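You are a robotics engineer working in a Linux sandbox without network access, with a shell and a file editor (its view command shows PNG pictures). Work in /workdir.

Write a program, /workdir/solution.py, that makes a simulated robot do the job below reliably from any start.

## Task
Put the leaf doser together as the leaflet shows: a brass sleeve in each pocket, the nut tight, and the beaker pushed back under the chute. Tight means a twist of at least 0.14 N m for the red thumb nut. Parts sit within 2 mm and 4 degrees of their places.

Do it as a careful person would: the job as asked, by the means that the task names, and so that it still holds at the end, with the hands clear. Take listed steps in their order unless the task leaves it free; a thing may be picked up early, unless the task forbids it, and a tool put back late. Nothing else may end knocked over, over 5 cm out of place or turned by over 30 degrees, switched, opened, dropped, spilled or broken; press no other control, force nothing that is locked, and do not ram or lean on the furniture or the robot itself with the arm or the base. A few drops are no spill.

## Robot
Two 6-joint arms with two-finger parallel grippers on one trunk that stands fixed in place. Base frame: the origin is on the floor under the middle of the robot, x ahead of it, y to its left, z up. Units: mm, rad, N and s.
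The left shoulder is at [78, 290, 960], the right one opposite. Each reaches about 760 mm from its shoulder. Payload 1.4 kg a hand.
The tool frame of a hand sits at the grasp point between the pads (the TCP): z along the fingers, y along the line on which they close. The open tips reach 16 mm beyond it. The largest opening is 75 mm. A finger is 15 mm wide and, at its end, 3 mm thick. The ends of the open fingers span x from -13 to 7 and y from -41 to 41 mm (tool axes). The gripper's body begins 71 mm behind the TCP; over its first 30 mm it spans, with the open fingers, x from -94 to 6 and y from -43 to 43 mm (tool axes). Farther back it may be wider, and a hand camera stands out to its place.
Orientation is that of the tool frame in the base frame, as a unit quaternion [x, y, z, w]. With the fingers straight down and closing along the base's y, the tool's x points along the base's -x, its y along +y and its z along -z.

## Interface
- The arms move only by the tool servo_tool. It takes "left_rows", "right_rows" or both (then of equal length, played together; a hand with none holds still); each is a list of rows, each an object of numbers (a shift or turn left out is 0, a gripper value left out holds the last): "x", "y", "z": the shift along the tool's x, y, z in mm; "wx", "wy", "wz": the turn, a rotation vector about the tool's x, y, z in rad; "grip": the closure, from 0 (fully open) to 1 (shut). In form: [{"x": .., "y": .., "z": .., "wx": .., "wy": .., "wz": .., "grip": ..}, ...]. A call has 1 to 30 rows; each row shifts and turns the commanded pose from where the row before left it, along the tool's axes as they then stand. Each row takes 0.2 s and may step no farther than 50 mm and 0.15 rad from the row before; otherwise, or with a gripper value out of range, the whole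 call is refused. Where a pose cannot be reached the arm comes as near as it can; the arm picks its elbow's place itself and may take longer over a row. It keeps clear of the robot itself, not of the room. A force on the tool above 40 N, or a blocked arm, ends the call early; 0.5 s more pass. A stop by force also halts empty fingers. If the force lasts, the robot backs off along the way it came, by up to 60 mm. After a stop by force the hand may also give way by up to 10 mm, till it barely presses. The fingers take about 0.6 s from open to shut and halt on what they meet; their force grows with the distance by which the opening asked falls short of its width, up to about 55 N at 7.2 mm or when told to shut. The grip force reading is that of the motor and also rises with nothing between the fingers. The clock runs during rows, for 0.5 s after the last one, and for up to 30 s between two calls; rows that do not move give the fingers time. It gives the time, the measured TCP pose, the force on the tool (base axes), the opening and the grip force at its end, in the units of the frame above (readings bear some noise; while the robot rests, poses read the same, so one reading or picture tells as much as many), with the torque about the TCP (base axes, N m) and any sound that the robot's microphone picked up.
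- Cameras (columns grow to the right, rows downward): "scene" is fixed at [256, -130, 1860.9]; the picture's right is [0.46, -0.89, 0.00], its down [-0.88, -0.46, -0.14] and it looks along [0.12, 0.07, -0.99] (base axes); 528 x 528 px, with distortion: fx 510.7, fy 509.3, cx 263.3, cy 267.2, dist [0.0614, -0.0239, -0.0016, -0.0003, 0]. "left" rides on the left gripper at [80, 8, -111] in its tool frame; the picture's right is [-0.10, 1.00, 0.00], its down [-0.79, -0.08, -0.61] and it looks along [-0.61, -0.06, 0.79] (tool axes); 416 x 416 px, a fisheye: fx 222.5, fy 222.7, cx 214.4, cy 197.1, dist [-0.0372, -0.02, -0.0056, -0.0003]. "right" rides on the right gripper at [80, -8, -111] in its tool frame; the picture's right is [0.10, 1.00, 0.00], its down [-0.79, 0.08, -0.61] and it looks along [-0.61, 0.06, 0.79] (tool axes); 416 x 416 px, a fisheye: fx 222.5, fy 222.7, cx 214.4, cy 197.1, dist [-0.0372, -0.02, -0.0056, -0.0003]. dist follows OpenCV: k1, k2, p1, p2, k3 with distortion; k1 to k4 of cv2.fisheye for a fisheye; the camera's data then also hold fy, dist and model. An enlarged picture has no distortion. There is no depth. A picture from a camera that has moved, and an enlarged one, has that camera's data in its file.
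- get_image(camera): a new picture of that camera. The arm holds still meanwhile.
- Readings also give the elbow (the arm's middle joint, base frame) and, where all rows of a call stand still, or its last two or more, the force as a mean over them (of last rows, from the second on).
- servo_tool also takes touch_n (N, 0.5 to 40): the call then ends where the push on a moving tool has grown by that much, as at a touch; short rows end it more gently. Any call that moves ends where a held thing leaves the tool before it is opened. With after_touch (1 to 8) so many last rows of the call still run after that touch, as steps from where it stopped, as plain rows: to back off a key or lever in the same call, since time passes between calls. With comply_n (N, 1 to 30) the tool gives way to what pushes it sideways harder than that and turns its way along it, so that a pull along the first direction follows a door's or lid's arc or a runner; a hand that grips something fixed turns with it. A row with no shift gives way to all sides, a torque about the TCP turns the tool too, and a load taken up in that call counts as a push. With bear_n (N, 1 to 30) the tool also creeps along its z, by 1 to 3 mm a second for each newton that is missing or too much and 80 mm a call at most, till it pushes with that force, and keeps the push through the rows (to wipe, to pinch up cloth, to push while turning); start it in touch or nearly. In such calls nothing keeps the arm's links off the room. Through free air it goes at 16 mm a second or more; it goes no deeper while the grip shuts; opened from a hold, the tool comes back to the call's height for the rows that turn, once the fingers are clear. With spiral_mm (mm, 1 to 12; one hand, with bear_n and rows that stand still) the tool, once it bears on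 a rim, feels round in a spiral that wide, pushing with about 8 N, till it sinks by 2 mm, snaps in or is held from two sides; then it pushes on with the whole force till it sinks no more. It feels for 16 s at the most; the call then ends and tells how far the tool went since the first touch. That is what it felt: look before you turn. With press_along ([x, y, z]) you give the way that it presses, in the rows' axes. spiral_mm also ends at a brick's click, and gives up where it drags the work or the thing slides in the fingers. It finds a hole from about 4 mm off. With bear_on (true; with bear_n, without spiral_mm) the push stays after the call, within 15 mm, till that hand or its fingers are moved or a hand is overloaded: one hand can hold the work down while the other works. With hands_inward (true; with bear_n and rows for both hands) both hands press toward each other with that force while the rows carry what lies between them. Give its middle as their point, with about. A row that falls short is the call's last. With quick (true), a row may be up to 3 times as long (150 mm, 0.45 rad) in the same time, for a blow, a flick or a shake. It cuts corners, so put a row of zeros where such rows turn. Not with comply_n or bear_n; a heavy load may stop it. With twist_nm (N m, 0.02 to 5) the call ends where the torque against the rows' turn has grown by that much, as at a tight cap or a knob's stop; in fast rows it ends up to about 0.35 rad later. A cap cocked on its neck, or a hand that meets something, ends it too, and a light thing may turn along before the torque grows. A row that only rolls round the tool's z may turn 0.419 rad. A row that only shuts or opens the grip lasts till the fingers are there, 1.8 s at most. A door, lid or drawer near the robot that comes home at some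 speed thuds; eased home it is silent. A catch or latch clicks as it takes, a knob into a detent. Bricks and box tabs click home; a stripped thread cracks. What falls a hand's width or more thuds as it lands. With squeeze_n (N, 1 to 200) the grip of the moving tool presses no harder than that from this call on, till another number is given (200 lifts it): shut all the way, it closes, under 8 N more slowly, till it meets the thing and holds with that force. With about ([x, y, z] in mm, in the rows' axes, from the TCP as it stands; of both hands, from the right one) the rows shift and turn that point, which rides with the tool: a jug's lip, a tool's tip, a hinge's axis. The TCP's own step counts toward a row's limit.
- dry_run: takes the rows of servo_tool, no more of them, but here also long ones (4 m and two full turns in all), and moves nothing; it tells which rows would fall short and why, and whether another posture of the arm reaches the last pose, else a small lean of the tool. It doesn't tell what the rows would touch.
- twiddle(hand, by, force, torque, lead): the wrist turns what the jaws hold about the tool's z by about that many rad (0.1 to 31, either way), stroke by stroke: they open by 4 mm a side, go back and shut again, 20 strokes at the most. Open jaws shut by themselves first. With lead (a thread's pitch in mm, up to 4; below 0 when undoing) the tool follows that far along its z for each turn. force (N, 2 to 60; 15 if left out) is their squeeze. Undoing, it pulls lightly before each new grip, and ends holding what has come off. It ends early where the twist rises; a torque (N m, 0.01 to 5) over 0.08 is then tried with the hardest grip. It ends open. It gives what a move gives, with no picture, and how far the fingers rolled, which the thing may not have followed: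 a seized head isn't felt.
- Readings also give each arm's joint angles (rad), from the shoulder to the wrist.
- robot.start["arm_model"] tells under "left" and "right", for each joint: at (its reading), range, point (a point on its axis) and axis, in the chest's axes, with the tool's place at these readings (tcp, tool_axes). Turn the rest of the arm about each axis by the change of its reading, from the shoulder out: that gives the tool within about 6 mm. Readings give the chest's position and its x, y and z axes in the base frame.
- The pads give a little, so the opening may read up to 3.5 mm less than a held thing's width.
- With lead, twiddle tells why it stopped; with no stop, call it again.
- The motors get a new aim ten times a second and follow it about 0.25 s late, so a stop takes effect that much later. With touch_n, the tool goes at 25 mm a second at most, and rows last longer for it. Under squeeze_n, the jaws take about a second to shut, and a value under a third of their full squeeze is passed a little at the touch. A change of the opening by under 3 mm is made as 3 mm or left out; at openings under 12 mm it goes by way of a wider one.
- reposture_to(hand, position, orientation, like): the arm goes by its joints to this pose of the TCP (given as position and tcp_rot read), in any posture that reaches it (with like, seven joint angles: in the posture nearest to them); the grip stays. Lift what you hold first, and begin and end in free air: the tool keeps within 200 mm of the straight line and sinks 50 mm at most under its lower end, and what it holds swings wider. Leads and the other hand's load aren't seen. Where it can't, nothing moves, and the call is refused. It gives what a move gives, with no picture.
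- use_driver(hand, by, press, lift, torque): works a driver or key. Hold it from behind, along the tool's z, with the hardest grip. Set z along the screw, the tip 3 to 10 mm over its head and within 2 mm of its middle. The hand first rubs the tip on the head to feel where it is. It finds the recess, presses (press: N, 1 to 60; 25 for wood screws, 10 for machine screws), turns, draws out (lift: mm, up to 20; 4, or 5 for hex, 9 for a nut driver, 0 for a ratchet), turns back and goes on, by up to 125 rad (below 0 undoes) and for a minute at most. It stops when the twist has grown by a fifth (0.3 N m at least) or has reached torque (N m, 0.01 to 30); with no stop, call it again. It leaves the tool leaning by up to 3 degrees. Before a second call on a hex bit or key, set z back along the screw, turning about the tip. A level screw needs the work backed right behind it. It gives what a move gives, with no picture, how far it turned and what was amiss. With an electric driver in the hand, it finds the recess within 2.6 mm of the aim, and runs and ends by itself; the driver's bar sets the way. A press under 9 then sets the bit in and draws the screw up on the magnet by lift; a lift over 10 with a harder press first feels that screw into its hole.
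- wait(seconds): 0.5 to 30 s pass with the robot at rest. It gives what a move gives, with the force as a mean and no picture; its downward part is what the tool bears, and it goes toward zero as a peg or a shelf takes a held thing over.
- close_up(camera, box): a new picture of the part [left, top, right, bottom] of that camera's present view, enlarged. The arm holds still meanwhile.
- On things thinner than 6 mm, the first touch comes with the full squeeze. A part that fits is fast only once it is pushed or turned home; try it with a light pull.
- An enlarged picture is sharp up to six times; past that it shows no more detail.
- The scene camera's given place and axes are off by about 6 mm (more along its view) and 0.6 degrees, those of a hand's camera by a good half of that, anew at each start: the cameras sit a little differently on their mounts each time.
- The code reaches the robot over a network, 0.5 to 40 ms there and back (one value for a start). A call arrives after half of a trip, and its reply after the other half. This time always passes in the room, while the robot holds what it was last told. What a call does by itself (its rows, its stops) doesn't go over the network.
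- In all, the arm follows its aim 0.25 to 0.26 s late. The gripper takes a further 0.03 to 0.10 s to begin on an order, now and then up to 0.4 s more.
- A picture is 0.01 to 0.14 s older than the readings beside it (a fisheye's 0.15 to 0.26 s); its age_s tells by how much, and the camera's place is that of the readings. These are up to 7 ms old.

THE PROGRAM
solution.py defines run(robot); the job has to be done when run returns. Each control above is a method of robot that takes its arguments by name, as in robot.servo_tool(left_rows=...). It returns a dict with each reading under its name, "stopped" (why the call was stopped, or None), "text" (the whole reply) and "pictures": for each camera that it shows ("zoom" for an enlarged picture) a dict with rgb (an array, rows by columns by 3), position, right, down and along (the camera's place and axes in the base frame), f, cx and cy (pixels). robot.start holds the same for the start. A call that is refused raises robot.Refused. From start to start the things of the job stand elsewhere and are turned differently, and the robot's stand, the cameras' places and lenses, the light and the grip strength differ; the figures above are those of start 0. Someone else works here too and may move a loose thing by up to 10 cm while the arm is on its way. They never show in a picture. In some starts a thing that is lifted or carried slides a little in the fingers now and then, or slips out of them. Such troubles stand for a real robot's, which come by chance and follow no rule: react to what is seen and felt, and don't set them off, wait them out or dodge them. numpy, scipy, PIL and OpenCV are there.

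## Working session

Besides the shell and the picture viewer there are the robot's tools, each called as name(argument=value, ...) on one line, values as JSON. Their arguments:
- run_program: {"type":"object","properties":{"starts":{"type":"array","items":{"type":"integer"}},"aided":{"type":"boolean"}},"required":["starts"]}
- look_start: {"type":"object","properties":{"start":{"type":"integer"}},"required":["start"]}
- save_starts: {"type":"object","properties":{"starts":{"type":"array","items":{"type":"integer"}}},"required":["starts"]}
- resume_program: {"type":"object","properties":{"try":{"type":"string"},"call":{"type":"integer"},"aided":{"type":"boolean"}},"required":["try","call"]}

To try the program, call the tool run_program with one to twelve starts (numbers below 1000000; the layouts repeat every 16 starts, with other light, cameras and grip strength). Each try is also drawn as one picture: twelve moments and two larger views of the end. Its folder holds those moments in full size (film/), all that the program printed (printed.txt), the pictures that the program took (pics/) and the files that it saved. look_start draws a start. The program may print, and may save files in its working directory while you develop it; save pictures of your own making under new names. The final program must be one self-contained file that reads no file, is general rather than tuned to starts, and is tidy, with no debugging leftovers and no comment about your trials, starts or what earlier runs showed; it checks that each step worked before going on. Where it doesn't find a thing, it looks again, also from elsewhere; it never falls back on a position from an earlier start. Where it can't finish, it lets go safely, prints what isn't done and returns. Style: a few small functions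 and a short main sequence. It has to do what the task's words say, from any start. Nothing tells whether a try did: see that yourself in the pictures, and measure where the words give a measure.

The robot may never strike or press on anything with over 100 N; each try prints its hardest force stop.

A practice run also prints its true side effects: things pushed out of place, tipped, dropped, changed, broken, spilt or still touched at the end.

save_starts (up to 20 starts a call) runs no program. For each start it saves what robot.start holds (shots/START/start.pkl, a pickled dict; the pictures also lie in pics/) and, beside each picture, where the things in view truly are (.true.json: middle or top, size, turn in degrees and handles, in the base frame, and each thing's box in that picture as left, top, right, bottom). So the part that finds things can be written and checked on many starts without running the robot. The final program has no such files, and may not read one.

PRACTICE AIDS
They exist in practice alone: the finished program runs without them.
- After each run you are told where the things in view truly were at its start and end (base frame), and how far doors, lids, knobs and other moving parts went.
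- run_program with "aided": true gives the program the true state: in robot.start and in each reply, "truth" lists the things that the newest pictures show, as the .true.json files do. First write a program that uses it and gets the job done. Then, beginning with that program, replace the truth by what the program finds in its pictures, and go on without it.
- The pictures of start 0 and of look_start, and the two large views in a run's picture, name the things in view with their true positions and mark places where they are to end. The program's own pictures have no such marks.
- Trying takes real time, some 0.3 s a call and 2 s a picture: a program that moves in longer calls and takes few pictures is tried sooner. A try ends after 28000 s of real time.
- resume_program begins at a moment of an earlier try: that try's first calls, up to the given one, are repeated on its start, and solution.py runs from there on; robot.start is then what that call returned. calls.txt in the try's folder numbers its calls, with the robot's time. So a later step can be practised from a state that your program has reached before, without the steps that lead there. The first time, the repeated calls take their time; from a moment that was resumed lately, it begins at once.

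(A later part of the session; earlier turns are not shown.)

```bash
cd /workdir; cat src/d_world.py
```

```text
# ------------------------------------------------------------- the bench

# Hue (degrees), saturation and value of each part, once the board is balanced to BOARD_COLOUR.
BOARD_COLOUR = np.array([130, 96, 74])
COLOURS = {
    'lid': ((200, 245), (.25, 1), (.1, 9)), 'wheel': ((-60, 300), (0, .36), (.6, 9)),
    'cover': ((-60, 300), (0, .2), (.25, 1.5)), 'nut': ((-15, 11), (.45, 1), (.1, 9)),
    'beaker': ((33, 55), (.52, 1), (.2, 9)), 'hopper': ((-60, 60), (0, .42), (0, 9)),
    'chute': ((9, 26), (.55, 1), (.08, 9)), 'sleeve': ((23, 42), (.56, 1), (.08, 9)),
}
TOPS = ('table', 'board')
FAIR = 0.36
COUNTS = dict.fromkeys(COLOURS, 1) | {'sleeve': len(POCKETS)}
# The two (r, z) corners on which a part lies when it has fallen over.
FLANKS = {'sleeve': ((14.9, 0), (14.9, 30)), 'chute': ((14.2, 8), (16, 34)), 'nut': ((15, 0), (15.2, 31)),
          'hopper': ((15.7, 3), (40, 73)), 'beaker': ((21.5, 0), (21.5, 42))}


def lying(kind):
    (r0, z0), (r1, z1) = FLANKS[kind]
    T = spin(Y, np.arctan2(z1 - z0, r1 - r0)) @ shift(-r0, 0, -z0)
    return shift(-carry(T, SHAPES[kind].middle)[0, X]) @ T


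def rests(kind):
    """The ways in which a part may rest on a level top."""
    yaws = {'wheel': angles(30)[:6], 'cover': angles(36)}.get(kind, [0])
    found = list(spin(Z, yaws) @ shift(-SHAPES[kind].middle[X]))
    if kind in FLANKS:
        found += list(spin(Z, angles(24)[:12 if kind == 'sleeve' else 24]) @ lying(kind))
        found += [shift(z=2 * SHAPES[kind].middle[Z]) @ spin(X, np.pi)] * (kind != 'sleeve')
    return found


class Thing:
    def __init__(self, kind, pose):
        self.kind, self.shape, self.pose = kind, SHAPES[kind], pose
        self.mounted = False

    @property
    def middle(self):
        return carry(self.pose, self.shape.middle)[0]

    def doubt(self, across, up, lean, yaw):
        """A covariance in the thing's own axes, from sigmas in the room's axes about its middle."""
        R = self.pose[:3, :3].T
        A = np.block([[R, np.cross(np.eye(3), self.shape.middle) @ R], [0 * R, R]])
        return A @ spread(across, across, up, lean, lean, yaw) @ A.T

    @property
    def points(self):
        return carry(self.pose, self.shape.points)

    def distance(self, points):
        return self.shape.distance(carry(inv(self.pose), points))


class Sight:
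    """An enlarged picture, where it was taken from, and what stands in front of the bench in it."""

    def __init__(self, view, camera, covers=(), slop=0):
        self.view, self.camera, self.covers = view, camera, list(covers)
        self.doubt = spread(*[slop] * 3, *[slop / 300] * 3)

    def covered_by(self, things, target):
        """The shapes, with their poses in the camera, that may hide some of the target."""
        def in_front(thing):
            a, b = thing.middle - self.camera[:3, 3], target.middle - self.camera[:3, 3]
            aside = norm(a - b * np.clip(a @ b / (b @ b), 0, 1))
            return thing.kind not in (*TOPS, 'rings', 'wall', 'robot') and aside < thing.shape.radius + target.shape.radius
        return self.covers + [(thing.shape, inv(self.camera) @ thing.pose) for thing in things
                              if thing is not target and thing.kind not in target.kind and in_front(thing)]

    def colours(self, board):
        points = carry(inv(self.camera) @ board.pose, [
            (x, y, 0) for x in range(-110, 110, 15) for y in range(-350, 350, 15) if abs(y) > 90])
        x, y = self.view.pixels(points[self.view.shows(points)]).astype(int).T
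        gain = BOARD_COLOUR / np.median(self.view.rgb[y, x] + 1., 0) if len(x) > 20 else 1.2
        hsv = cv2.cvtColor(cv2.GaussianBlur(np.float32(self.view.rgb * gain / 255), (0, 0), 1), cv2.COLOR_RGB2HSV)
        hsv[..., 0] = (hsv[..., 0] + 60) % 360 - 60
        return hsv


class Bench:
    """The table with all that is known to be on it."""

    def __init__(self, pose):
        self.pose = pose
        self.stand, self.board, self.table = (Thing(kind, pose) for kind in ('stand', 'board', 'table'))
        self.fixtures = [self.stand, self.board, self.table, Thing('rings', pose), Thing('wall', pose),
                         Thing('robot', np.eye(4))]
        self.parts = []

    def things(self, but=None):
        return [thing for thing in self.fixtures + self.parts if thing is not but]

    def all(self, kind):
        return [part for part in self.parts if part.kind == kind]

    def loose(self, kind):
        return [part for part in self.all(kind) if not part.mounted]

    def level(self, points):
        """The height of the top below each point."""
        x, y, _ = carry(inv(self.pose), points).T

        def over(xs, ys):
            return (x > xs[0]) & (x < xs[1]) & (y > ys[0]) & (y < ys[1])
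        return BOARD_TOP + np.select([over(BASE_X, BASE_Y), over(BOARD_X, BOARD_Y), over(TABLE_X, TABLE_Y)],
                                     [BASE_TOP, 0, -BOARD], -BOARD - 0.5)

    def footing(self, part):
        """The heights of the tops on which a part may bear."""
        points = part.points
        feet = points[points[:, Z] < points[:, Z].min() + (10 if tilt(part.pose) < 1 else 3)][::4]
        return np.unique([self.level(feet + (x, y, 0)) for x in (-2, 2) for y in (-2, 2)])

    def doubt(self, part, across):
        flat = len(self.footing(part)) == 1
        return part.doubt(across, *((0.7, 0.005 if tilt(part.pose) < 1 else 0.05) if flat else (5, 0.15)), 0.12)

    def spots(self, spacing):
        points = carry(self.pose, [(x, y, 0) for x in np.arange(TABLE_X[0] + 20, 330, spacing)
                                   for y in np.arange(TABLE_Y[0] + 60, TABLE_Y[1] - 30, spacing)])
        return np.c_[points[:, :2], self.level(points)]

    def candidates(self, sight, kind, mask, spots):
        """Rough poses at which edges and colour speak for the part, the best first."""
        view, camera, shape, found = sight.view, sight.camera, SHAPES[kind], []
        for spot in spots:
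            ray = carry(inv(camera), spot + (0, 0, shape.middle[Z]))
            scale, (x, y) = view.f / ray[0, Z], view.pixels(ray)[0].astype(int)
            wide = int(scale * (50 + shape.radius / 2))
            if not view.shows(ray)[0] or mask[max(y - wide, 0):y + wide, max(x - wide, 0):x + wide].sum() < 0.3 * (
                    scale * shape.radius) ** 2:
                continue
            for T in shift(*spot) @ rests(kind):
                score, ray = slide(view, shape, inv(camera) @ T, 45 * scale, 3, (), mask)
                ray, middle = camera[:3, :3] @ ray, carry(T, shape.middle)[0]
                lift = self.level(camera[:3, 3] + ray * (middle[Z] - camera[Z, 3]) / ray[Z])[0] - spot[Z]
                found.append((score, shift(*(camera[:3, 3] + ray * (middle[Z] + lift - camera[Z, 3]) / ray[Z]
                                             - middle)) @ T))
        return sorted(found, key=lambda pair: -pair[0])

    def fits_in(self, part):
        """Whether the part is on the table and clear of all else that is known."""
        points = carry(part.pose, part.shape.skin[::5])
        return self.table.distance(np.r_[part.middle[:2], BOARD_TOP - 25])[0] < 8 and all(
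            np.mean(other.distance(points) < 1) < 0.25 and norm(other.middle - part.middle) > 20
            for other in self.things(part) if other.kind not in TOPS)

    def settle(self, part, eye):
        """Moves a part along the line of sight until it bears on the top."""
        ray, points = (part.middle - eye) / norm(part.middle - eye), part.points[::3]

        def misfit(t):
            return abs((points[:, Z] + t * ray[Z] - self.level(points + t * ray)).min()) + 0.05 * abs(t)
        part.pose = shift(*ray * min(np.arange(-25, 25), key=misfit)) @ part.pose

    def judge(self, sight, part, mask):
        """Fits a rough pose to the picture and scores it; a fallen part needs the better evidence."""
        covers = sight.covered_by(self.things(), part)
        for _ in range(2):
            C = fit([sight.view], part.shape, inv(sight.camera) @ part.pose, self.doubt(part, 2) + sight.doubt, covers)[0]
            part.pose = sight.camera @ C
            if len(self.footing(part)) == 1:
                break
            self.settle(part, sight.camera[:3, 3])
        x, y = skin_pixels(sight.view, part.shape, C, covers).astype(int).T
        colour = min(1, (3 if part.kind == 'hopper' else 2) * mask[y, x].sum() / (len(x) + 3))
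        return agreement(sight.view, part.shape, C, covers) * colour * (0.75 if tilt(part.pose) > 2.2 else 1)

    def in_plain_view(self, sight, part):
        C, covers = inv(sight.camera) @ part.pose, sight.covered_by(self.things(), part)
        return sight.view.shows(carry(C, part.shape.points)).all() and (
            len(skin_pixels(sight.view, part.shape, C, covers)) > 0.7 * len(skin_pixels(sight.view, part.shape, C)))

    def search(self, sight, kind, mask, hints):
        """The parts of a kind that the picture shows and that are not known yet, the surest first."""
        for thing in self.parts + self.fixtures[6:]:
            corners = carry(inv(sight.camera) @ thing.pose, thing.shape.points)
            if corners[:, Z].min() > 15:
                cv2.fillConvexPoly(mask, cv2.convexHull(sight.view.pixels(corners).astype(np.int32)), 0)
        judged = [(self.judge(sight, part, mask), part) for part in hints]
        most = len(hints) + 4 + 5 * (COUNTS[kind] - len(self.all(kind)))
        for rough, T in self.candidates(sight, kind, mask, self.spots(70 if sight.camera[Z, 3] > 1300 else 45)):
            part = Thing(kind, T)
            near = [other for _, other in judged[len(hints):] if norm(other.middle - part.middle) < 15]
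            if rough > 0.1 and len(judged) < most and len(near) < 4 and self.fits_in(part):
                if all(norm(other.pose[:3, Z] - T[:3, Z]) > 0.3 or kind in ('wheel', 'cover') for other in near):
                    judged.append((self.judge(sight, part, mask), part))
        self.judged[kind] = judged
        return [part for score, part in sorted(judged, key=lambda pair: -pair[0]) if score > FAIR]

    def update(self, sight, target=None):
        """Checks the loose parts against a picture and adds the missing ones that it shows; the target is sought anew."""
        hsv, added = sight.colours(self.board), []
        self.judged = {}
        for kind in COUNTS:
            mask = cv2.inRange(hsv, *np.array(COLOURS[kind], np.float32).T.copy()) / np.float32(255)
            doubted = [part for part in self.loose(kind) if part is target or (
                self.in_plain_view(sight, part) and self.judge(sight, Thing(kind, part.pose), mask) < FAIR)]
            self.parts = [part for part in self.parts if part not in doubted]
            if len(self.all(kind)) < COUNTS[kind]:
                found = self.search(sight, kind, mask, [Thing(kind, part.pose) for part in doubted])
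                for part in found + [part for part in doubted if part is not target]:
                    if len(self.all(kind)) < COUNTS[kind] and self.fits_in(part):
                        self.parts.append(part)
                        added += [part] * (part in found)
        return added


def locate(sight, shape, poses, reach, cell):
    """Of these poses, each shifted level by up to reach pixels, the one that the picture shows best."""
    def tried(T):
        C = inv(sight.camera) @ T
        score, ray = slide(sight.view, shape, C, reach, cell)
        ray, middle = sight.camera[:3, :3] @ ray, carry(T, shape.middle)[0]
        return score, shift(*(sight.camera[:3, 3] + ray * (middle[Z] - sight.camera[Z, 3]) / ray[Z] - middle)) @ T
    return max(map(tried, poses), key=lambda pair: pair[0])[1]
```

```bash
cd /workdir; cat src/e_arm.py
```

```text
# ---------------------------------------------------------------- the arms

READY, PARKED = np.array([0.2, -0.3, 1.7, 1.2, 0, 0]), np.array([1.8, -0.5, 2, 1.4, 0, 0])
FULL_GAP, BACK_OFF, UP = 75, 42, np.array([0, 0, 1.])
FOREARM = [(x, 0, CRANK) for x in (120, 180, FORE)]
# How far the joints trail their aims when they turn down and up, and how much more for each N m of weight.
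LAGS, LAG_GROWTH = np.array([[-4, -4, -11, -14, -9, -7], [4, 2, 8, 11, 7, 8]]) / 1000, np.array([0, .0018, 0, 0, 0, 0])
# The readings' errors: offset, give under weight and scale of each joint, then the shifts of shoulder and tool.
ERROR_DOUBT = spread(.015, .035, .05, .035, .03, .03, 0, .002, .005, .01, .01, .006, *[.01] * 6, 12, 12, 3, 2, 2, 3)
ERROR_DRIFT = np.array([.002, .003, .004, .005, .005, .005])
GRASP_DOUBT = spread(2.5, .7, 2.5, .03, .08, .03)


class Arm:
    """One arm: its moves, and what it has learned of its own errors."""

    def __init__(self, robot, name, both):
        self.robot, self.name, self.side, self.both = robot, name, SIDES[name], both
        self.lens, self.hand = robot.start['pictures'][name], make_hand(SIDES[name])
        self.radii = np.r_[self.hand[:, 3], [48] * len(FOREARM)]
        self.note(robot.start | {'stopped': True})
        self.mount = inv(self.aim) @ camera_pose(self.lens)
        self.errors, self.doubt, self.lags = np.zeros(len(ERROR_DOUBT)), ERROR_DOUBT.copy(), LAGS.copy()
        self.held, self.grasp = None, None

    def note(self, reply):
        """Takes in the readings; a stop of either arm sets the aims of both to where they are."""
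        q = np.array(reply[self.name + '_joint angles'])[[0, 1, 3, 4, 5, 6]] - (0, 0, 0, 0, TURN / 4, 0)
        self.q, self.gap = q * (-self.side, 1, 1, 1, self.side, -self.side), reply[self.name + '_finger_gap']
        self.stopped, self.reply = reply['stopped'], reply
        if self.stopped:
            self.aim = links(self.side, self.q)[-1]

    def misreading(self, q, errors):
        return errors[..., :6] + errors[..., 6:12] * weight_torques(self.side, q) + errors[..., 12:18] * (
            q - (0, 0.5, 1.5, 0.6, 0, 0))

    def tool_at(self, q, errors=None):
        """Where the tool truly is at these joint readings."""
        e = self.errors if errors is None else errors
        return shift(*e.T[18:21]) @ links(self.side, q + self.misreading(q, e))[-1] @ shift(*e.T[21:])

    def joints_for(self, T):
        """The joint readings at which the tool is truly at T."""
        q = solve(self.side, shift(*-self.errors[18:21]) @ T @ shift(*-self.errors[21:]))
        return q - self.misreading(q - self.errors[:6], self.errors)

    @property
    def tool(self):
        return self.tool_at(self.q)

    @property
    def camera(self):
        return self.tool @ self.mount

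    def clearances(self, q, gap, things, load=np.zeros((0, 3))):
        """For each posture, how far each sphere of hand, forearm and load is from the things."""
        frames, tool = links(self.side, q), self.tool_at(q)
        hand = self.hand[:, :3] + np.multiply.outer(gap, np.outer(self.hand[:, 4], (0, 1, 0)))
        points = np.concatenate([carry(tool, hand), carry(frames[2], FOREARM), carry(tool, load)], 1)
        nearest = np.full(points.shape[:2], 100.)
        for thing in things:
            near = ((points - thing.middle) ** 2).sum(2) < (thing.shape.radius + 90) ** 2
            nearest[near] = np.minimum(nearest[near], thing.distance(points[near]))
        nearest[:, :len(self.radii)] -= self.radii
        return nearest

    def drive(self, aims, gap=None, **options):
        """Plays one row for each set of joint aims."""
        rows = []
        for T in links(self.side, aims)[-1]:
            six = between(self.aim, T)
            six = np.r_[six[:3].round(1), six[3:].round(3)]
            self.aim = self.aim @ step(six)
            rows.append(dict(zip(('x', 'y', 'z', 'wx', 'wy', 'wz'), six.tolist())))
        if gap is not None:
            rows[0]['grip'] = round(1 - min(gap / FULL_GAP, 1), 3)
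        before = self.q
        for first in range(0, len(rows), 30):
            reply = self.robot.servo_tool(**{self.name + '_rows': rows[first:first + 30]}, **options)
            for arm in self.both:
                arm.note(reply)
            if self.stopped:
                break
        self.doubt[:6, :6] += np.diag(ERROR_DRIFT ** 2 * (abs(self.q - before) + 0.1))

    def follow(self, aims, gap=None, **options):
        """Drives through the aims in steps that a row allows, and comes to rest."""
        aims = np.vstack([solve(self.side, self.aim), aims])
        if not np.isfinite(aims).all():
            raise Trouble('out of reach')
        rows = []
        for a, b in zip(aims, aims[1:]):
            moves = 8 * np.diff(links(self.side, np.linspace(a, b, 9))[-1], axis=0)
            count = max(norm(moves[:, :3, 3], axis=1).max() / 36, norm(moves[:, :3, :3], axis=(1, 2)).max() / 0.18)
            rows += list(np.linspace(a, b, 2 + int(count))[1:])
        self.drive(np.array(rows + rows[-1:] * 2), gap, **options)
        if self.stopped and 'twist_nm' not in options:
            raise Trouble(self.stopped)

    def set_gap(self, gap, **options):
        self.follow([solve(self.side, self.aim)], gap, **options)

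    def glide(self, path, **options):
        """Leads the joints along a path, each aim as far ahead as its joint trails; gives what is left to go."""
        if not len(path):
            raise Trouble('out of reach')
        lead, aims = solve(self.side, self.aim) - self.q, []
        for last, q, more in zip([self.q, *path], path, LAG_GROWTH * abs(weight_torques(self.side, path))):
            lead = np.clip(lead + 8 * (q - last), self.lags[0] - more, self.lags[1] + more)
            aims.append(q + lead)
        self.follow(aims, **options)
        return path[-1] - self.q

    def line(self, start, offset):
        """Postures along a straight line, as far as the arm reaches."""
        q = self.joints_for(shift(*np.outer(offset, np.linspace(0, 1, 5 + int(norm(offset) / 12)))) @ start)
        return q[np.logical_and.accumulate(slack(q) > 0)]

    def shift_by(self, offset, **options):
        return self.glide(self.line(self.tool, offset), **options)

    def approach(self, goal, back, free=True):
        """Comes to a tool pose from goal + back after a run-up for every joint, so that their lag is known."""
        q = self.line(goal, back)[::-1]
        if len(q) < 4:
            raise Trouble('out of reach')
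        ways = np.where(q[-1] - q[3] > -0.006, 1, -1)
        q[:3] -= np.outer((1, 2 / 3, 1 / 3), ways * (0.016 - (q[3] - q[0]) * ways).clip(0))
        left = self.glide(np.vstack([self.line(self.tool, (goal[:3, 3] + back - self.tool[:3, 3]) * 0.7), q[0], q]))
        if free:
            self.lags[(ways + 1) // 2, range(6)] += 0.4 * left.clip(-0.015, 0.015)

    def grip(self, part, grasp, **options):
        self.set_gap(0, **options)
        self.held, self.grasp = part, grasp

    def lift(self):
        """Raises what has been gripped, and learns how far its weight bends the arm."""
        self.lags[:, 1:4] += 0.8 * self.shift_by(BACK_OFF * UP)[1:4]

    def let_go(self, wider=16):
        self.held, self.lags = None, LAGS.copy()
        self.set_gap(self.gap + wider)

    def travel(self, end, things, gap=None):
        """Goes to a posture by the shortest of several arcs that keeps clear of the things."""
        if not np.isfinite(end).all():
            raise Trouble('out of reach')
        for other in self.both:
            if other is not self and end[0] * self.side < PARKED[0] - 0.1:
                other.park(things)
        load = np.zeros((0, 3)) if self.held is None else carry(self.grasp, self.held.shape.points[::15])
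        best = (np.inf, None)
        for out, into in product((0, 0.12, 0.3, 0.55, 1), repeat=2):
            corners = np.array([self.q, self.q, end, end])
            corners[1:3, 1:4] += [[out], [into]] * (READY[1:4] - corners[1:3, 1:4])
            q = np.vstack([np.linspace(a, b, 2 + int(abs(b - a).max() / 0.04)) for a, b in zip(corners, corners[1:])])
            room = self.clearances(q, max(self.gap, gap or 0), [t for t in things if t is not self.held], load).min(1)
            steps = abs(np.diff(q, axis=0)).max(1)
            tight = min(8, room[0], room[-1]) - room.min()
            if tight < 1 or room.min() > 0:
                cost = steps @ (1 + ((40 - room[1:]).clip(0) / 12) ** 2) + 5 * tight
                best = min(best, (cost, corners[1:]), key=lambda pair: pair[0])
        if best[1] is None:
            raise Trouble('no free way')
        self.follow(best[1], gap)

    def park(self, things):
        """Draws the hand in, out of the way of the other arm and of the scene camera."""
        if self.q[0] * self.side < PARKED[0] - 0.1:
            self.travel(PARKED * (self.side, 1, 1, 1, 1, 1), things)

    def look(self, points, margin=10):
        """An enlarged picture that holds the points, and a margin in mm round them."""
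        points = carry(inv(self.camera), points)
        u, size = raw_pixels(self.lens, points), np.array(self.lens['rgb'].shape[1::-1])
        side = np.clip(np.ptp(u, axis=0).max() + 2 * margin * self.lens['f'] / np.median(norm(points, axis=1)), 70, 300)
        corner = np.clip((u.min(0) + u.max(0) - side) / 2, 0, size - side)
        box = np.r_[corner, corner + side].astype(int).tolist()
        return View(self.robot.close_up(camera=self.name, box=box)['pictures']['zoom'])

    def sight(self, view):
        return Sight(view, self.camera, [(make_fingers(self.gap), inv(self.mount))], slop=3)

    def find_fingers(self):
        """Learns from the open fingers where the camera sits on the hand."""
        fingers, doubt = make_fingers(self.gap), spread(2.5, 2.5, 2.5, .006, .006, .006)
        self.mount = inv(fit([self.look(self.tool[:3, 3], 48)], fingers, inv(self.mount), doubt)[0])

    def measure(self, views, thing, doubt, things, least=0.3):
        """Fits a thing to pictures just taken, and shares the surprise between the thing and the arm's errors."""
        prior, covers = inv(self.camera) @ thing.pose, self.sight(views[0]).covered_by(things, thing)
        nudged = self.tool_at(self.q, self.errors + 1e-4 * np.eye(len(self.errors))) @ self.mount
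        A = np.array([between(prior, inv(T) @ thing.pose) for T in nudged]).T * 1e4
        S = A @ self.doubt @ A.T + doubt
        C, H, _ = fit(views, thing.shape, prior, S, covers)
        if agreement(views[0], thing.shape, C, covers) < least:
            return False
        gain = self.doubt @ A.T @ inv(S)
        self.errors = self.errors + gain @ between(prior, C)
        self.doubt = self.doubt - gain @ (S - inv(inv(S) + H)) @ gain.T
        if thing.kind in COUNTS:
            thing.pose = self.camera @ C
        return True

    def measure_grasp(self, views, things):
        """Finds how the held part lies between the fingers."""
        part, pivot = self.held, self.grasp[:3, :3].T
        part.pose = self.tool @ self.grasp
        prior, covers = inv(self.mount) @ self.grasp, self.sight(views[0]).covered_by(things, part)
        A = np.block([[pivot, np.cross(np.eye(3), carry(inv(self.grasp), PAD)[0]) @ pivot], [0 * pivot, pivot]])
        fits = []
        for doubt in (GRASP_DOUBT, 9 * GRASP_DOUBT):
            C = fit(views, part.shape, prior, A @ doubt @ A.T, covers)[0]
            fits.append((agreement(views[0], part.shape, C, covers) - 0.03 * len(fits), C))
            if fits[-1][0] > 0.42:
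                break
        score, C = max(fits, key=lambda pair: pair[0])
        if score < 0.25 or self.gap < 1.5:
            raise Trouble(f'the {part.kind} is not in the fingers')
        self.grasp, part.pose = self.mount @ C, self.camera @ C
```

```bash
cd /workdir; cat src/f_plan.py src/g_cell.py
```

```text
# ---------------------------------------------------------------- planning

PAD = np.array([-1.5, 0, 8])
DOWN, HEADROOM = spin(Y, np.pi), 24
# Where a part is held: x and y of the spot, the height of the fingers' lowest point, the width, the pitches (degrees).
HOLDS = {
    'sleeve': [(0, 0, 13, 29.8, range(-130, 131, 10))],
    'chute': [(0, 0, 27.5, 36, range(-130, 131, 10))],
    'wheel': [(0, 0, 32, 24, range(0, 61, 6))],
    'cover': [(PITCH_CIRCLE, 0, 15, 40, range(0, 61, 6))],
    'nut': [(0, 0, 19, 30.4, range(-130, 131, 10))],
    'hopper': [(0, 39.2, 98, 3, range(-60, 66, 4)), (0, -39.2, 98, 3, range(-60, 66, 4)),
               (0, 0, 14, 31.4, [*range(-120, -59, 10), *range(80, 121, 10)])],
    'lid': [(0, 0, 14, 18, range(-30, 76, 5))],
    'beaker': [(0, 0, 24, 43, range(-130, 131, 10))],
}
# A fallen part may also be pinched by its two ends, this far from its axis.
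END_HOLDS = {'sleeve': 8, 'chute': 7, 'nut': 7, 'beaker': 14}
# How far above its seat a part is clear of the doser, where the close fit begins, and where it is let go.
DEPTHS = {'chute': (39, 33, 13), 'wheel': (55, 43, 0), 'sleeve': (30, 30, 19), 'cover': (25, 12, 0), 'nut': (12, 12, 10),
          'hopper': (16, 16, 3), 'lid': (7, 7, 0), 'beaker': (8, 8, 0)}


def symmetries(kind):
    turns = spin(Z, angles({'cover': 1, 'wheel': 5}.get(kind, 36)))
    return np.concatenate([turns, turns @ shift(z=30) @ spin(X, np.pi)]) if kind == 'sleeve' else turns


def grasps(kind):
    """The tool's poses on a part, the gap at which to come, and how awkward each is."""
    found = []
    for x, y, foot, width, pitches in HOLDS[kind]:
        for pitch, yaw in product(np.radians(pitches), {'cover': angles(36), 'wheel': angles(35)[:7]}.get(kind, [0])):
            z = foot + 7.7 * abs(np.cos(pitch)) + 7.1 * abs(np.sin(pitch))
            T = shift(x, y, z) @ spin(Z, yaw) @ spin(Y, -pitch) @ DOWN @ shift(*-PAD)
            found.append((T, min(width + 22, FULL_GAP), 0.6 * (pitch - 0.3) ** 2))
    for side, up in product((1, -1), (0, 7)) if kind in END_HOLDS else ():
        half = SHAPES[kind].middle[Z]
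        T = shift(z=half) @ spin(X, side * TURN / 4) @ shift(-up, 0, -END_HOLDS[kind]) @ shift(*-PAD)
        found.append((T, 2 * half + 20, 0.3))
    return [np.array(column) for column in zip(*found)]


def way_back(kind, T):
    """The line along which the hand comes to a part and leaves it."""
    return -BACK_OFF * T[..., :3, Z] if kind == 'hopper' else np.zeros_like(T[..., :3, Z]) + (0, 0, BACK_OFF)


def effort(arm, tools, gaps, backs, things, margin=0.07):
    """What it costs to work at each tool pose and to come there from tool + back; infinite where it can't be done."""
    costs, k = np.zeros(len(tools)), np.arange(len(tools))
    gaps, backs = gaps + costs, backs + costs[:, None]
    for share in (0, 1, 0.4):
        q = arm.joints_for(shift(*share * backs[k].T) @ tools[k])
        k, q = k[slack(q) > margin], q[slack(q) > margin]
        room = arm.clearances(q, gaps[k], things)
        costs[k] += np.exp(-slack(q) / 0.12) + 0.05 * q[:, 0] ** 2 + 0.01 * np.exp(-room.clip(0) / 6) @ (1 + arm.radii)
        k = k[room.min(1) > 0]
    return np.where(np.isin(np.arange(len(tools)), k), costs, np.inf)


def options(arms, kind, poses, things, lift=0):
    """For each arm and grasp, the least effort over poses that are alike, and which pose that is."""
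    holds, gaps, _ = grasps(kind)
    tools = (poses[:, None] @ holds).reshape(-1, 4, 4)
    backs = way_back(kind, tools) if not lift else lift * UP
    costs = np.array([effort(arm, tools, np.tile(gaps, len(poses)), backs, things) for arm in arms])
    costs = costs.reshape(len(arms), len(poses), -1)
    return costs.min(1), costs.argmin(1)


def stages(arms, bench, part):
    """Poses in which the part can be set down in between, on free and level places."""
    spots, radius = bench.spots(30), part.shape.radius
    level = [bench.level(spots + offset) == spots[:, Z] for offset in (spin(Z, angles(12)) @ shift(radius + 20))[:, :3, 3]]
    room = np.min([thing.distance(spots + 12 * UP) for thing in bench.things(part) if thing.kind not in TOPS], 0)
    faults = 1000 * ~np.all(level, 0) + 2 * (abs(spots[:, Y] - bench.pose[Y, 3]) - 460).clip(0) + 10 * (radius + 25 - room).clip(0) - room.clip(0, 120)
    best = {np.argmin(faults + abs(norm(spots[:, :2] - (60, 300 * arm.side), axis=1) - reach))
            for arm, reach in product(arms, (280, 400, 520))}
    return [shift(*spots[k]) @ T for k in best for T in rests(part.kind) if tilt(T) < 2.2]


def plan(arms, bench, part, seats):
    """The first leg of the easiest way to a seat: arm, tool pose, gap, and where to set the part down if not there."""
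    kind, others, alike = part.kind, bench.things(part), symmetries(part.kind)
    holds, gaps, awkward = grasps(kind)
    clear, _, release = DEPTHS[kind]
    start, which = options(arms, kind, part.pose @ alike, bench.things())
    goal = options(arms, kind, shift(z=release) @ seats, others, clear - release + HEADROOM)[0] + awkward
    first, stage = start + goal, None
    if not np.isfinite(first.min()):
        places = stages(arms, bench, part)
        middle = np.array([options(arms, kind, T @ alike, others + [Thing(kind, T)])[0] for T in places])
        last = (middle + goal).min((1, 2))
        last = np.minimum(last, [2 + ((one + middle).min((1, 2)) + last).min() for one in middle])
        best = np.argmin((start + middle).min((1, 2)) + last)
        first, stage = start + middle[best] + last[best], places[best]
    if not np.isfinite(first.min()):
        raise Trouble(f'no way to take the {kind}')
    a, g = np.unravel_index(first.argmin(), first.shape)
    part.pose = part.pose @ alike[which[a, g]]
    return arms[a], holds[g], gaps[g], stage
# --------------------------------------------------------------- surveying

def scene_view(robot, camera, points):
    """One sharp picture of the part of the scene that holds the points."""
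    lens = robot.start['pictures']['scene']
    size, points = np.array(lens['rgb'].shape[1::-1]), carry(inv(camera), points)
    u, side = raw_pixels(lens, points), int(300 * lens['f'] / np.median(norm(points, axis=1)))
    u = u[(u > 0).all(1) & (u < size).all(1)]
    corners = np.clip(u.min(0) + np.unique((u - u.min(0)) // (side - 6), axis=0) * (side - 6) - 3, 0, size - side)
    boxes = [(0, 0, *size)] + [(*corner, *corner + side) for corner in corners]
    whole, *tiles = (robot.close_up(camera='scene', box=[int(n) for n in box])['pictures']['zoom'] for box in boxes)
    return View(mosaic(whole, tiles))


def work_space(pose):
    return carry(pose, list(product(range(-180, 261, 20), range(-500, 501, 20), (0, 100))))


def find_bench(robot):
    """The bench with its leaflet, and a scene picture whose camera is placed so as to agree with it."""
    lens, shape = robot.start['pictures']['scene'], SHAPES['stand and board']
    camera = camera_pose(lens)
    whole = View(robot.close_up(camera='scene', box=[0, 0, *lens['rgb'].shape[1::-1]])['pictures']['zoom'])
    guesses = shift(*np.array(list(product((470, 600), (-70, 70), [BOARD_TOP]))).T)[:, None] @ spin(Z, np.linspace(-.2, .2, 9))
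    pose = locate(Sight(whole, camera), shape, guesses.reshape(-1, 4, 4), 70, 2)
    view = scene_view(robot, camera, work_space(pose))
    C = fit([view], shape, inv(camera) @ pose, spread(12, 12, 10, .012, .012, .03))[0]
    if agreement(view, shape, C, ()) < 0.3:
        raise Trouble('the stand is not in sight')
    seen = camera @ C
    bench = Bench(shift(*seen[:2, 3], BOARD_TOP) @ spin(Z, np.arctan2(seen[Y, X], seen[X, X])))
    sight = Sight(view, bench.pose @ inv(C))
    guesses = bench.pose @ shift(230, 0, -BOARD) @ spin(Z, np.linspace(-.7, .7, 29))
    bench.fixtures.append(Thing('leaflet', locate(sight, SHAPES['leaflet'], guesses, 260, 8)))
    return bench, sight


def viewpoint(arm, things, spot, distance, avoid=()):
    """A posture from which the hand camera looks down on a spot, unlike those to avoid."""
    q = RANDOM.uniform((-1.2, -0.6, 0.8, -0.3, -1, -1), (1.2, 1.2, 2.4, 1.4, 1, 1), (4000, 6))
    cameras = arm.tool_at(q) @ arm.mount
    rays = spot - cameras[:, :3, 3]
    away = norm(rays, axis=1)
    sideways = norm(rays / away[:, None] - cameras[:, :3, :3] @ (0, -0.2, 1), axis=1)
    costs = 3 * sideways ** 2 + 4 * np.log(away / distance) ** 2 + rays[:, Z] / away
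    costs += sum(np.exp(-norm(q - other, axis=1) ** 2) for other in avoid)
    q = q[np.argsort(costs)[:200]]
    return q[np.argmax(arm.clearances(q, FULL_GAP, things).min(1) > 45)]


def calibrate(arm, bench):
    """Looks at the stand from several postures to learn the arm's errors."""
    target, postures = Thing('stand and board', bench.pose), []
    for distance in (420, 300, 300):
        postures.append(viewpoint(arm, bench.things(), bench.stand.middle, distance, postures))
        arm.travel(postures[-1], bench.things())
        if not arm.measure([arm.look(bench.stand.points, 30)], target, FIXED, bench.things()):
            print(f'the {arm.name} camera did not make out the stand')
    arm.park(bench.things())


FIXED = spread(.2, .2, .2, .001, .001, .001)


class Cell:
    """The robot at its bench."""

    def __init__(self, robot):
        self.robot, self.arms, self.bench, self.camera, self.postures = robot, [], None, None, []
        self.arms += [Arm(robot, name, self.arms) for name in SIDES]

    def get_ready(self):
        for arm in self.arms:
            arm.follow([READY * (arm.side, 1, 1, 1, 1, 1)], FULL_GAP)
            arm.find_fingers()
            arm.park([])
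        self.bench, sight = find_bench(self.robot)
        self.camera = sight.camera
        self.bench.update(sight)
        for arm in self.arms:
            calibrate(arm, self.bench)

    def survey(self):
        for arm in self.arms:
            arm.park(self.bench.things())
        self.bench.update(Sight(scene_view(self.robot, self.camera, work_space(self.bench.pose)), self.camera))

    def inspect(self, spot, radius, target=None):
        """Looks at a spot with the nearer hand's camera, from a new side each time; gives the parts found."""
        arm = min(self.arms, key=lambda arm: abs(spot[Y] - 300 * arm.side))
        self.postures.append(viewpoint(arm, self.bench.things(), spot, 2.1 * radius, self.postures))
        try:
            arm.travel(self.postures[-1], self.bench.things(), FULL_GAP)
        except Trouble as trouble:
            print(f'looking: {trouble}')
            return []
        return self.bench.update(arm.sight(arm.look(spot, radius)), target)

    def find(self, kind):
        """A loose part of this kind that has just been seen from close by."""
        bench, self.postures = self.bench, []
        sweep = carry(bench.pose, list(product((-60, 140), (-150, 150, -400, 400), [0])))
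        for spot in [None, *sweep, None, *sweep, None]:
            for part in sorted(bench.loose(kind), key=lambda part: abs(np.sin(tilt(part.pose))) + part.middle[X] / 1000):
                found = [other for other in self.inspect(part.middle, 125, part) if other.kind == kind]
                if found:
                    return found[0]
            self.survey() if spot is None else self.inspect(spot, 170)
        raise Trouble(f'the {kind} is nowhere to be seen')
```

```bash
cd /workdir; cat src/h_job.py src/i_main.py; cat dev/hook.py
```

```text
# ----------------------------------------------------------------- the job

# What each part goes onto, and where it then sits on that.
SEATS = {
    'chute': ('stand', [shift(-PITCH_CIRCLE, 0, DECK_TOP - 39)]),
    'wheel': ('stand', [shift(z=DECK_TOP)]),
    'sleeve': ('wheel', POCKETS),
    'cover': ('stand', [shift(z=142.4)]),
    'nut': ('stand', [shift(z=154.8)]),
    'hopper': ('cover', [shift(PITCH_CIRCLE, 0, 12)]),
    'lid': ('hopper', [shift(z=107.9)]),
    'beaker': ('stand', [shift(-88, 0, BASE_TOP)]),
}
TWIST = 0.2


def host_of(bench, kind):
    return next(thing for thing in bench.things() if thing.kind == SEATS[kind][0])


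def free_seats(bench, kind):
    """The poses on its host at which a part may end, all that look alike included."""
    host = host_of(bench, kind)
    taken = [part.pose[:3, 3] for part in bench.all(kind) if part.mounted]
    return np.concatenate([seat @ symmetries(kind) for seat in SEATS[kind][1]
                           if all(norm((host.pose @ seat)[:3, 3] - place) > 35 for place in taken)])


def take(arm, bench, part, hold, gap):
    """Looks at the part from close by, grips it and lifts it."""
    goal = part.pose @ hold
    arm.travel(arm.joints_for(shift(*way_back(part.kind, goal)) @ goal), bench.things(), gap)
    if not arm.measure([arm.look(part.points, 12)], part, bench.doubt(part, 4), bench.things()):
        raise Trouble(f'the {part.kind} is not where it was')
    goal = part.pose @ hold
    if not np.isfinite(effort(arm, goal[None], gap, way_back(part.kind, goal), bench.things(part), 0.02)[0]):
        raise Trouble(f'the {part.kind} cannot be gripped as planned')
    for _ in range(3):
        arm.approach(goal, way_back(part.kind, goal))
        if norm(between(arm.tool @ shift(*PAD), goal @ shift(*PAD))[:3]) < 2.2:
            break
    arm.grip(part, shift(y=-carry(inv(arm.tool) @ goal, PAD)[0, Y]) @ inv(arm.tool) @ part.pose, squeeze_n=200)
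    arm.lift()
    arm.measure_grasp([arm.look(carry(arm.tool @ arm.grasp, part.shape.points), 12)], bench.things())


def easiest(arm, bench, poses, lift):
    """Of these poses of the held part, the index of the one that the arm reaches best from above."""
    costs = effort(arm, poses @ inv(arm.grasp), arm.gap + 8, lift * UP, bench.things(arm.held), 0.02)
    if not np.isfinite(costs.min()):
        raise Trouble(f'the {arm.held.kind} cannot be put there as it is held')
    return costs.argmin()


def set_down(arm, bench, places):
    part = arm.held
    poses = np.concatenate([place @ symmetries(part.kind) for place in places])
    pose = poses[easiest(arm, bench, shift(z=4) @ poses, BACK_OFF)]
    arm.travel(arm.joints_for(shift(z=BACK_OFF) @ pose @ inv(arm.grasp)), bench.things())
    arm.approach(shift(z=10) @ pose @ inv(arm.grasp), (BACK_OFF - 10) * UP)
    arm.approach(shift(z=-4) @ pose @ inv(arm.grasp), BACK_OFF * UP, free=False)
    say('SET', (arm.tool @ arm.grasp - pose)[:3, 3])
    part.pose = pose
    arm.let_go()
    arm.shift_by(way_back(part.kind, arm.tool))


def look_at_fit(arm, bench, host, seat, wide=False):
    """Measures the held part and its host; gives how far the part is from its seat."""
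    part = arm.held
    part.pose = arm.tool @ arm.grasp
    views = [arm.look(np.vstack([part.points, carry(host.pose @ seat, part.shape.points)]), 12)]
    if wide:
        views.insert(0, arm.look(bench.stand.points[bench.stand.shape.points[:, Z] > 95]))
    arm.measure_grasp(views[::-1], bench.things())
    if wide or host is bench.stand:
        arm.measure(views, bench.stand, FIXED, bench.things())
    if host is not bench.stand:
        arm.measure(views, host, host.doubt(0.3, 0.2, 0.003, 0.05 if host.kind == 'wheel' else 0.005), bench.things())
    part.pose = arm.tool @ arm.grasp
    return part.middle - carry(host.pose @ seat, part.shape.middle)[0]


def insert(arm, bench):
    """Brings the held part over its seat, feels it in and lets go."""
    part = arm.held
    host, seats, (clear, entry, release) = host_of(bench, part.kind), free_seats(bench, part.kind), DEPTHS[part.kind]
    seat = seats[easiest(arm, bench, shift(z=release + 4) @ host.pose @ seats, clear - release - 8 + HEADROOM)]

    def above(height):
        return shift(z=height) @ host.pose @ seat @ inv(arm.grasp)

    def come_to(height, free):
        arm.approach(above(height), min(clear + BACK_OFF - height, BACK_OFF) * UP, free)
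    arm.travel(arm.line(above(clear), BACK_OFF * UP)[-1], bench.things())
    come_to(clear + 14, free=True)
    say('HIGH', look_at_fit(arm, bench, host, seat, wide=True))
    for attempt in range(12):
        come_to(entry + 7, free=True)
        if not attempt:
            say('HOVER', look_at_fit(arm, bench, host, seat))
        come_to(max(entry - 9, release - 3), free=False)
        offset = look_at_fit(arm, bench, host, seat)
        say('PROBE', offset)
        if offset[Z] < max(entry - 4, release + 2):
            break
    else:
        raise Trouble(f'the {part.kind} does not go in')
    if offset[Z] > release + 2:
        arm.shift_by((release - 4 - offset[Z]) * UP)
        say('DOWN', (arm.tool - above(0))[:3, 3], arm.reply[arm.name + '_contact_force'])
    arm.let_go()
    part.pose, part.mounted = host.pose @ seat, True
    arm.shift_by(way_back(part.kind, arm.tool))


def misplacement(arm, bench, part, tolerance):
    """Where a part that has been let go is, seen from where it should be; looks from more sides while that is off."""
    host, seat, postures, found = host_of(bench, part.kind), part.pose, [arm.q], None
    for count in range(4):
        if count:
            postures.append(viewpoint(arm, bench.things(), part.middle, 220, postures))
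            arm.travel(postures[-1], bench.things(), FULL_GAP)
        views, seen = [arm.look(part.points, 35)], Thing(part.kind, seat)
        arm.measure(views, Thing(host.kind, host.pose), FIXED, bench.things(host))
        if arm.measure(views, seen, seen.doubt(2, 5, .03, .03), bench.things(part)):
            found = inv(seat) @ seen.pose
            say('END', six(between(seat, seen.pose)))
            if norm(carry(found, part.shape.middle) - part.shape.middle) < tolerance and tilt(found) < 0.06:
                return np.eye(4)
    return found


def nut_height(arm, bench, guess):
    """How far the nut still is above its seat."""
    (nut,), (cover,) = bench.all('nut'), bench.all('cover')
    views, seat = [arm.look(np.vstack([cover.points, nut.points]), 5)], bench.pose @ SEATS['nut'][1][0]
    arm.measure(views, Thing('cover', cover.pose), FIXED, bench.things(cover))
    nut.pose = shift(z=guess) @ seat
    if not arm.measure(views, nut, nut.doubt(.3, 2, .01, .01), bench.things(), 0.25):
        raise Trouble('the nut is not on its stud')
    return nut.pose[Z, 3] - seat[Z, 3]


def tighten(arms, bench):
    """Turns the nut down stroke by stroke, until it is seated and has twice resisted a firm twist."""
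    (nut,), holds, seat, yaws = bench.all('nut'), grasps('nut')[0], bench.pose @ SEATS['nut'][1][0], -angles(36)
    tools = (seat @ shift(z=-7) @ spin(Z, yaws) @ holds[:, None]).reshape(-1, 4, 4)
    costs = np.array([effort(arm, tools, 46, 14 * UP, bench.things(nut)) for arm in arms]).reshape(2, -1, 36)
    a, g, k = np.unravel_index(sum(np.roll(costs, -i, 2) for i in range(8)).argmin(), costs.shape)
    arm, height, resisted = arms[a], 7, 0

    def stroke(rows):
        return arm.joints_for(shift(z=height - 3.5) @ seat @ spin(Z, yaws[k] - np.linspace(0, 1.22, rows)) @ holds[g])
    arm.travel(arm.line(arm.tool_at(stroke(2)[0]), 30 * UP)[-1], bench.things(), 46)
    height = nut_height(arm, bench, height)
    arm.approach(arm.tool_at(stroke(2)[0]), 30 * UP, free=False)
    for count in range(60):
        firm = height < 0.7
        arm.set_gap(0, squeeze_n=200 if firm else 30)
        arm.glide(stroke(27 if firm else 10), twist_nm=TWIST)
        resisted += firm and 'torque' in (arm.stopped or '')
        arm.set_gap(46)
        arm.glide(stroke(10)[norm(stroke(10) - arm.q, axis=1).argmin()::-1])
        height = nut_height(arm, bench, height - 0.2) if count % 4 == 0 or height < 1.5 else height - 0.24
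        say('NUT', count, '%.1f' % height, resisted, carry(inv(nut.pose) @ arm.tool, PAD)[0])
        if resisted >= 2 and height < 0.7:
            return arm.shift_by(BACK_OFF * UP)
    raise Trouble('the nut does not get tight')


def push_beaker(arms, bench):
    """Pushes the beaker along the base with the fingertips until it stands in its stop."""
    (beaker,), home = bench.all('beaker'), bench.pose @ shift(-PITCH_CIRCLE, 0, BASE_TOP)
    pushes = home @ spin(Z, np.linspace(-.3, .3, 7)) @ shift(-20, 0, 20)
    pushes = (pushes[:, None] @ spin(Y, -np.radians(range(50, 76, 5))) @ DOWN @ shift(5, 0, -14.3)).reshape(-1, 4, 4)
    ways = np.cross(pushes[:, :3, Y], UP)
    for _ in range(4):
        left = home[:3, 3] - beaker.pose[:3, 3]
        backs = -(norm(left) + 14) * ways
        costs = np.array([effort(arm, pushes, 16, backs, bench.things(beaker)) for arm in arms])
        a, k = np.unravel_index((costs + 0.02 * norm(np.cross(ways, left), axis=1)).argmin(), costs.shape)
        say('push', a, k, costs.min())
        arm, start = arms[a], shift(*backs[k]) @ pushes[k]
        arm.travel(arm.joints_for(shift(*backs[k] / 9 + 20 * UP) @ start), bench.things(), 16)
        arm.measure([arm.look(beaker.points, 50)], bench.stand, FIXED, bench.things())
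        arm.approach(start, 20 * (UP - ways[k]))
        arm.shift_by(pushes[k][:3, 3] - arm.tool[:3, 3] + 8 * ways[k])
        say('pushed', (arm.tool - pushes[k])[:3, 3], arm.reply[arm.name + '_contact_force'])
        arm.shift_by(15 * UP - 60 * ways[k])
        beaker.pose = home
        found = misplacement(arm, bench, beaker, 1.8)
        if found is None:
            break
        if np.allclose(found, np.eye(4)):
            return
        beaker.pose = home @ found
    raise Trouble('the beaker does not reach its stop')
def free_hand(cell, arm):
    """Backs off after a mishap and puts down what is still between the fingers."""
    if arm.held is None:
        return
    arm.shift_by(30 * UP)
    if arm.gap > 1.5:
        set_down(arm, cell.bench, stages(cell.arms, cell.bench, arm.held))
    else:
        middle = carry(arm.tool, PAD)
        arm.held.pose = shift(*middle[0, :2], cell.bench.level(middle)[0])
        arm.let_go()


def mount(cell, kind):
    """Gets one part of this kind onto its seat, by way of the table where no single grip will do."""
    bench, part = cell.bench, None
    for _ in range(12):
        part = part or cell.find(kind)
        try:
            arm, hold, gap, stage = plan(cell.arms, bench, part, host_of(bench, kind).pose @ free_seats(bench, kind))
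            take(arm, bench, part, hold, gap)
            if stage is not None:
                set_down(arm, bench, [stage])
                part = None
                continue
            insert(arm, bench)
            found = misplacement(arm, bench, part, {'nut': 9, 'beaker': 8}.get(kind, 2.5))
            if found is not None and np.allclose(found, np.eye(4)):
                return
            print(f'the {kind} is not seated; trying again')
            part.mounted = False
            if found is None:
                part = None
            else:
                part.pose = part.pose @ found
        except Trouble as trouble:
            print(f'{kind}: {trouble}; trying again')
            part = None
            for arm in cell.arms:
                free_hand(cell, arm)
    raise Trouble(f'the {kind} does not get to its place')


def run(robot):
    cell, steps = Cell(robot), ['chute', 'wheel', *['sleeve'] * 5, 'cover', 'nut', 'hopper', 'lid', 'beaker']
    cell.get_ready()
    for kind in steps:
        mount(cell, kind)
        if kind == 'nut':
            tighten(cell.arms, cell.bench)
    push_beaker(cell.arms, cell.bench)
    for arm in cell.arms:
        arm.park(cell.bench.things())
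import sys, pickle, os, time; sys.path.insert(0,'/workdir/dev')
np.set_printoptions(precision=1,suppress=True,linewidth=200)
cv2.setNumThreads(1)
class Spy:
    def __init__(s,robot): s.r=robot; s.start=robot.start; s.Refused=robot.Refused; s.n=0; s.log=[]
    def __getattr__(s,name):
        if name.startswith('__'): raise AttributeError(name)
        def f(**kw):
            r=getattr(s.r,name)(**kw); s.n+=1; DEV['n']=s.n
            s.log.append((s.n,name,kw,{k:v for k,v in r.items() if k not in('pictures','arm_model')}|{'cam':camera_pose(p) for p in r.get('pictures',{}).values()}))
            if r.get('stopped'): say('STOP',r['stopped'])
            return r
        return f
DEV=dict(n=0,k=0,out=[],t=time.process_time())
def say(*a):
    with open('log.txt','a') as f: print('%3d'%DEV['n'],*a,file=f)
def six(e): return np.r_[e[:3],np.degrees(e[3:])]
_fit,_agree=fit,agreement
def fit(views,shape,prior,doubt,covers=()):
    r=_fit(views,shape,prior,doubt,covers); DEV['fit']=(views,shape,prior,doubt,covers,r); return r
def shot(tag):
    views,shape,prior,doubt,covers,(C,H,q)=DEV['fit']; a=_agree(views[0],shape,C,covers); DEV['k']+=1
    say('  fit',tag,'%.2f'%a,six(between(prior,C)),'sd',six(np.sqrt(np.diag(doubt))),'->',six(np.sqrt(np.diag(inv(H+inv(doubt))))))
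    os.makedirs('fits',exist_ok=True); name='fits/%03d_%03d_%s'%(DEV['n'],DEV['k'],tag.replace(' ','_'))
    v=views[-1]; im=np.clip(v.rgb,0,255).astype(np.uint8).copy()
    for x,y in outline(v,shape,C,covers,200)[1]: cv2.circle(im,(int(x*16),int(y*16)),12,(0,255,0),-1,cv2.LINE_AA,4)
    cv2.putText(im,'%d %s %.2f'%(DEV['n'],tag,a),(4,18),0,.6,(255,255,0),2,cv2.LINE_AA); cv2.imwrite(name+'.jpg',im[...,::-1])
    names={id(s):k for k,s in SHAPES.items()}
    pickle.dump(dict(views=[dict(jpg=cv2.imencode('.png',np.clip(v.rgb,0,255).astype(np.uint8))[1],f=v.f,cx=v.centre[0],cy=v.centre[1]) for v in views],kind=names.get(id(shape),'fingers'),prior=prior,doubt=doubt,C=C,H=H,covers=[(names.get(id(s),'fingers'),T) for s,T in covers],**DEV.get('arm',{})),open(name+'.pkl','wb'))
def _wrap(name,tag):
    f=getattr(Arm,name)
    def g(self,*a,**k):
        DEV['arm']=dict(side=self.side,q=self.q,gap=self.gap,mount=self.mount,aim=self.aim,held=self.held and self.held.kind)
        t=tag(self,*a)
        try: return f(self,*a,**k)
        finally: shot(self.name[0]+' '+t)
    setattr(Arm,name,g)
_wrap('measure',lambda s,v,t,*a:t.kind[:6]); _wrap('measure_grasp',lambda s,*a:'held '+s.held.kind); _wrap('find_fingers',lambda s:'fingers')
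def freeze(obj,path):
    class P(pickle.Pickler):
        def persistent_id(s,o):
            if isinstance(o,Spy): return 'ROBOT'
            if isinstance(o,Shape): return next((k for k,v in SHAPES.items() if v is o),None)
            if isinstance(o,type) and o.__name__ in globals() and globals()[o.__name__] is o: return 'class '+o.__name__
            if isinstance(o,View): return 'view'
    P(open(path,'wb')).dump(obj)
def thaw(path,robot=None):
    class U(pickle.Unpickler):
        def persistent_load(s,k): return robot if k=='ROBOT' else None if k=='view' else globals()[k[6:]] if k.startswith('class ') else SHAPES[k]
    return U(open(path,'rb')).load()

_app=Arm.approach
def _approach(self,goal,back,free=True):
    _app(self,goal,back,free); say('  app',(self.tool-goal)[:3,3],'q',(self.q-self.joints_for(goal))*1000,'F',self.reply[self.name+'_contact_force'])
Arm.approach=_approach

def describe(p): return '%s %s tilt %.0f az %.0f'%(p.kind,p.middle.round(),np.degrees(tilt(p.pose)),np.degrees(np.arctan2(p.pose[1,2],p.pose[0,2])))
_update=Bench.update
def _upd(self,sight,target=None):
    t=time.process_time(); before=[(p.kind,p.pose,p.mounted,p is target) for p in self.parts]; r=_update(self,sight,target); DEV['k']+=1
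    sc={id(p):s for j in self.judged.values() for s,p in j}
    say('update %.0fs'%(time.process_time()-t),target and describe(target),'->','; '.join(describe(p)+' %.2f'%sc[id(p)] for p in r),'missing',[k for k in COUNTS if len(self.all(k))<COUNTS[k]]); self.judged=None
    os.makedirs('fits',exist_ok=True); name='fits/%03d_%03d_update'%(DEV['n'],DEV['k']); v=sight.view; im=np.clip(v.rgb,0,255).astype(np.uint8).copy()
    pickle.dump(dict(png=cv2.imencode('.png',im)[1],f=v.f,cx=v.centre[0],cy=v.centre[1],camera=sight.camera,covers=[T for s,T in sight.covers],before=before,bench=self.pose,leaflet=self.fixtures[-1].pose),open(name+'.pkl','wb'))
    for p in self.parts:
        for x,y in outline(v,p.shape,inv(sight.camera)@p.pose,(),120)[1]: cv2.circle(im,(int(x*16),int(y*16)),12,(0,255,0) if p in r else (0,255,255),-1,cv2.LINE_AA,4)
    cv2.putText(im,'%d'%DEV['n'],(4,18),0,.6,(255,255,0),2,cv2.LINE_AA); cv2.imwrite(name+'.jpg',im[...,::-1]); return r
Bench.update=_upd
_plan=plan
def plan(arms,bench,part,seats):
    t=time.process_time(); arm,hold,gap,stage=r=_plan(arms,bench,part,seats)
    say('plan',arm.name,'pitch %.0f'%np.degrees(np.arccos(-hold[2,2])),'gap',gap,'stage',stage is not None and describe(Thing(part.kind,stage)),'%.0fs'%(time.process_time()-t)); return r
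_take=take
def take(arm,bench,part,hold,gap):
    _take(arm,bench,part,hold,gap); say('taken',arm.gap,six(between(hold,inv(arm.grasp))))
def print(*a,**k):
    import builtins
    builtins.print(*a,**k)
    if not k and DEV['n']: say('PRINT',*a)
```

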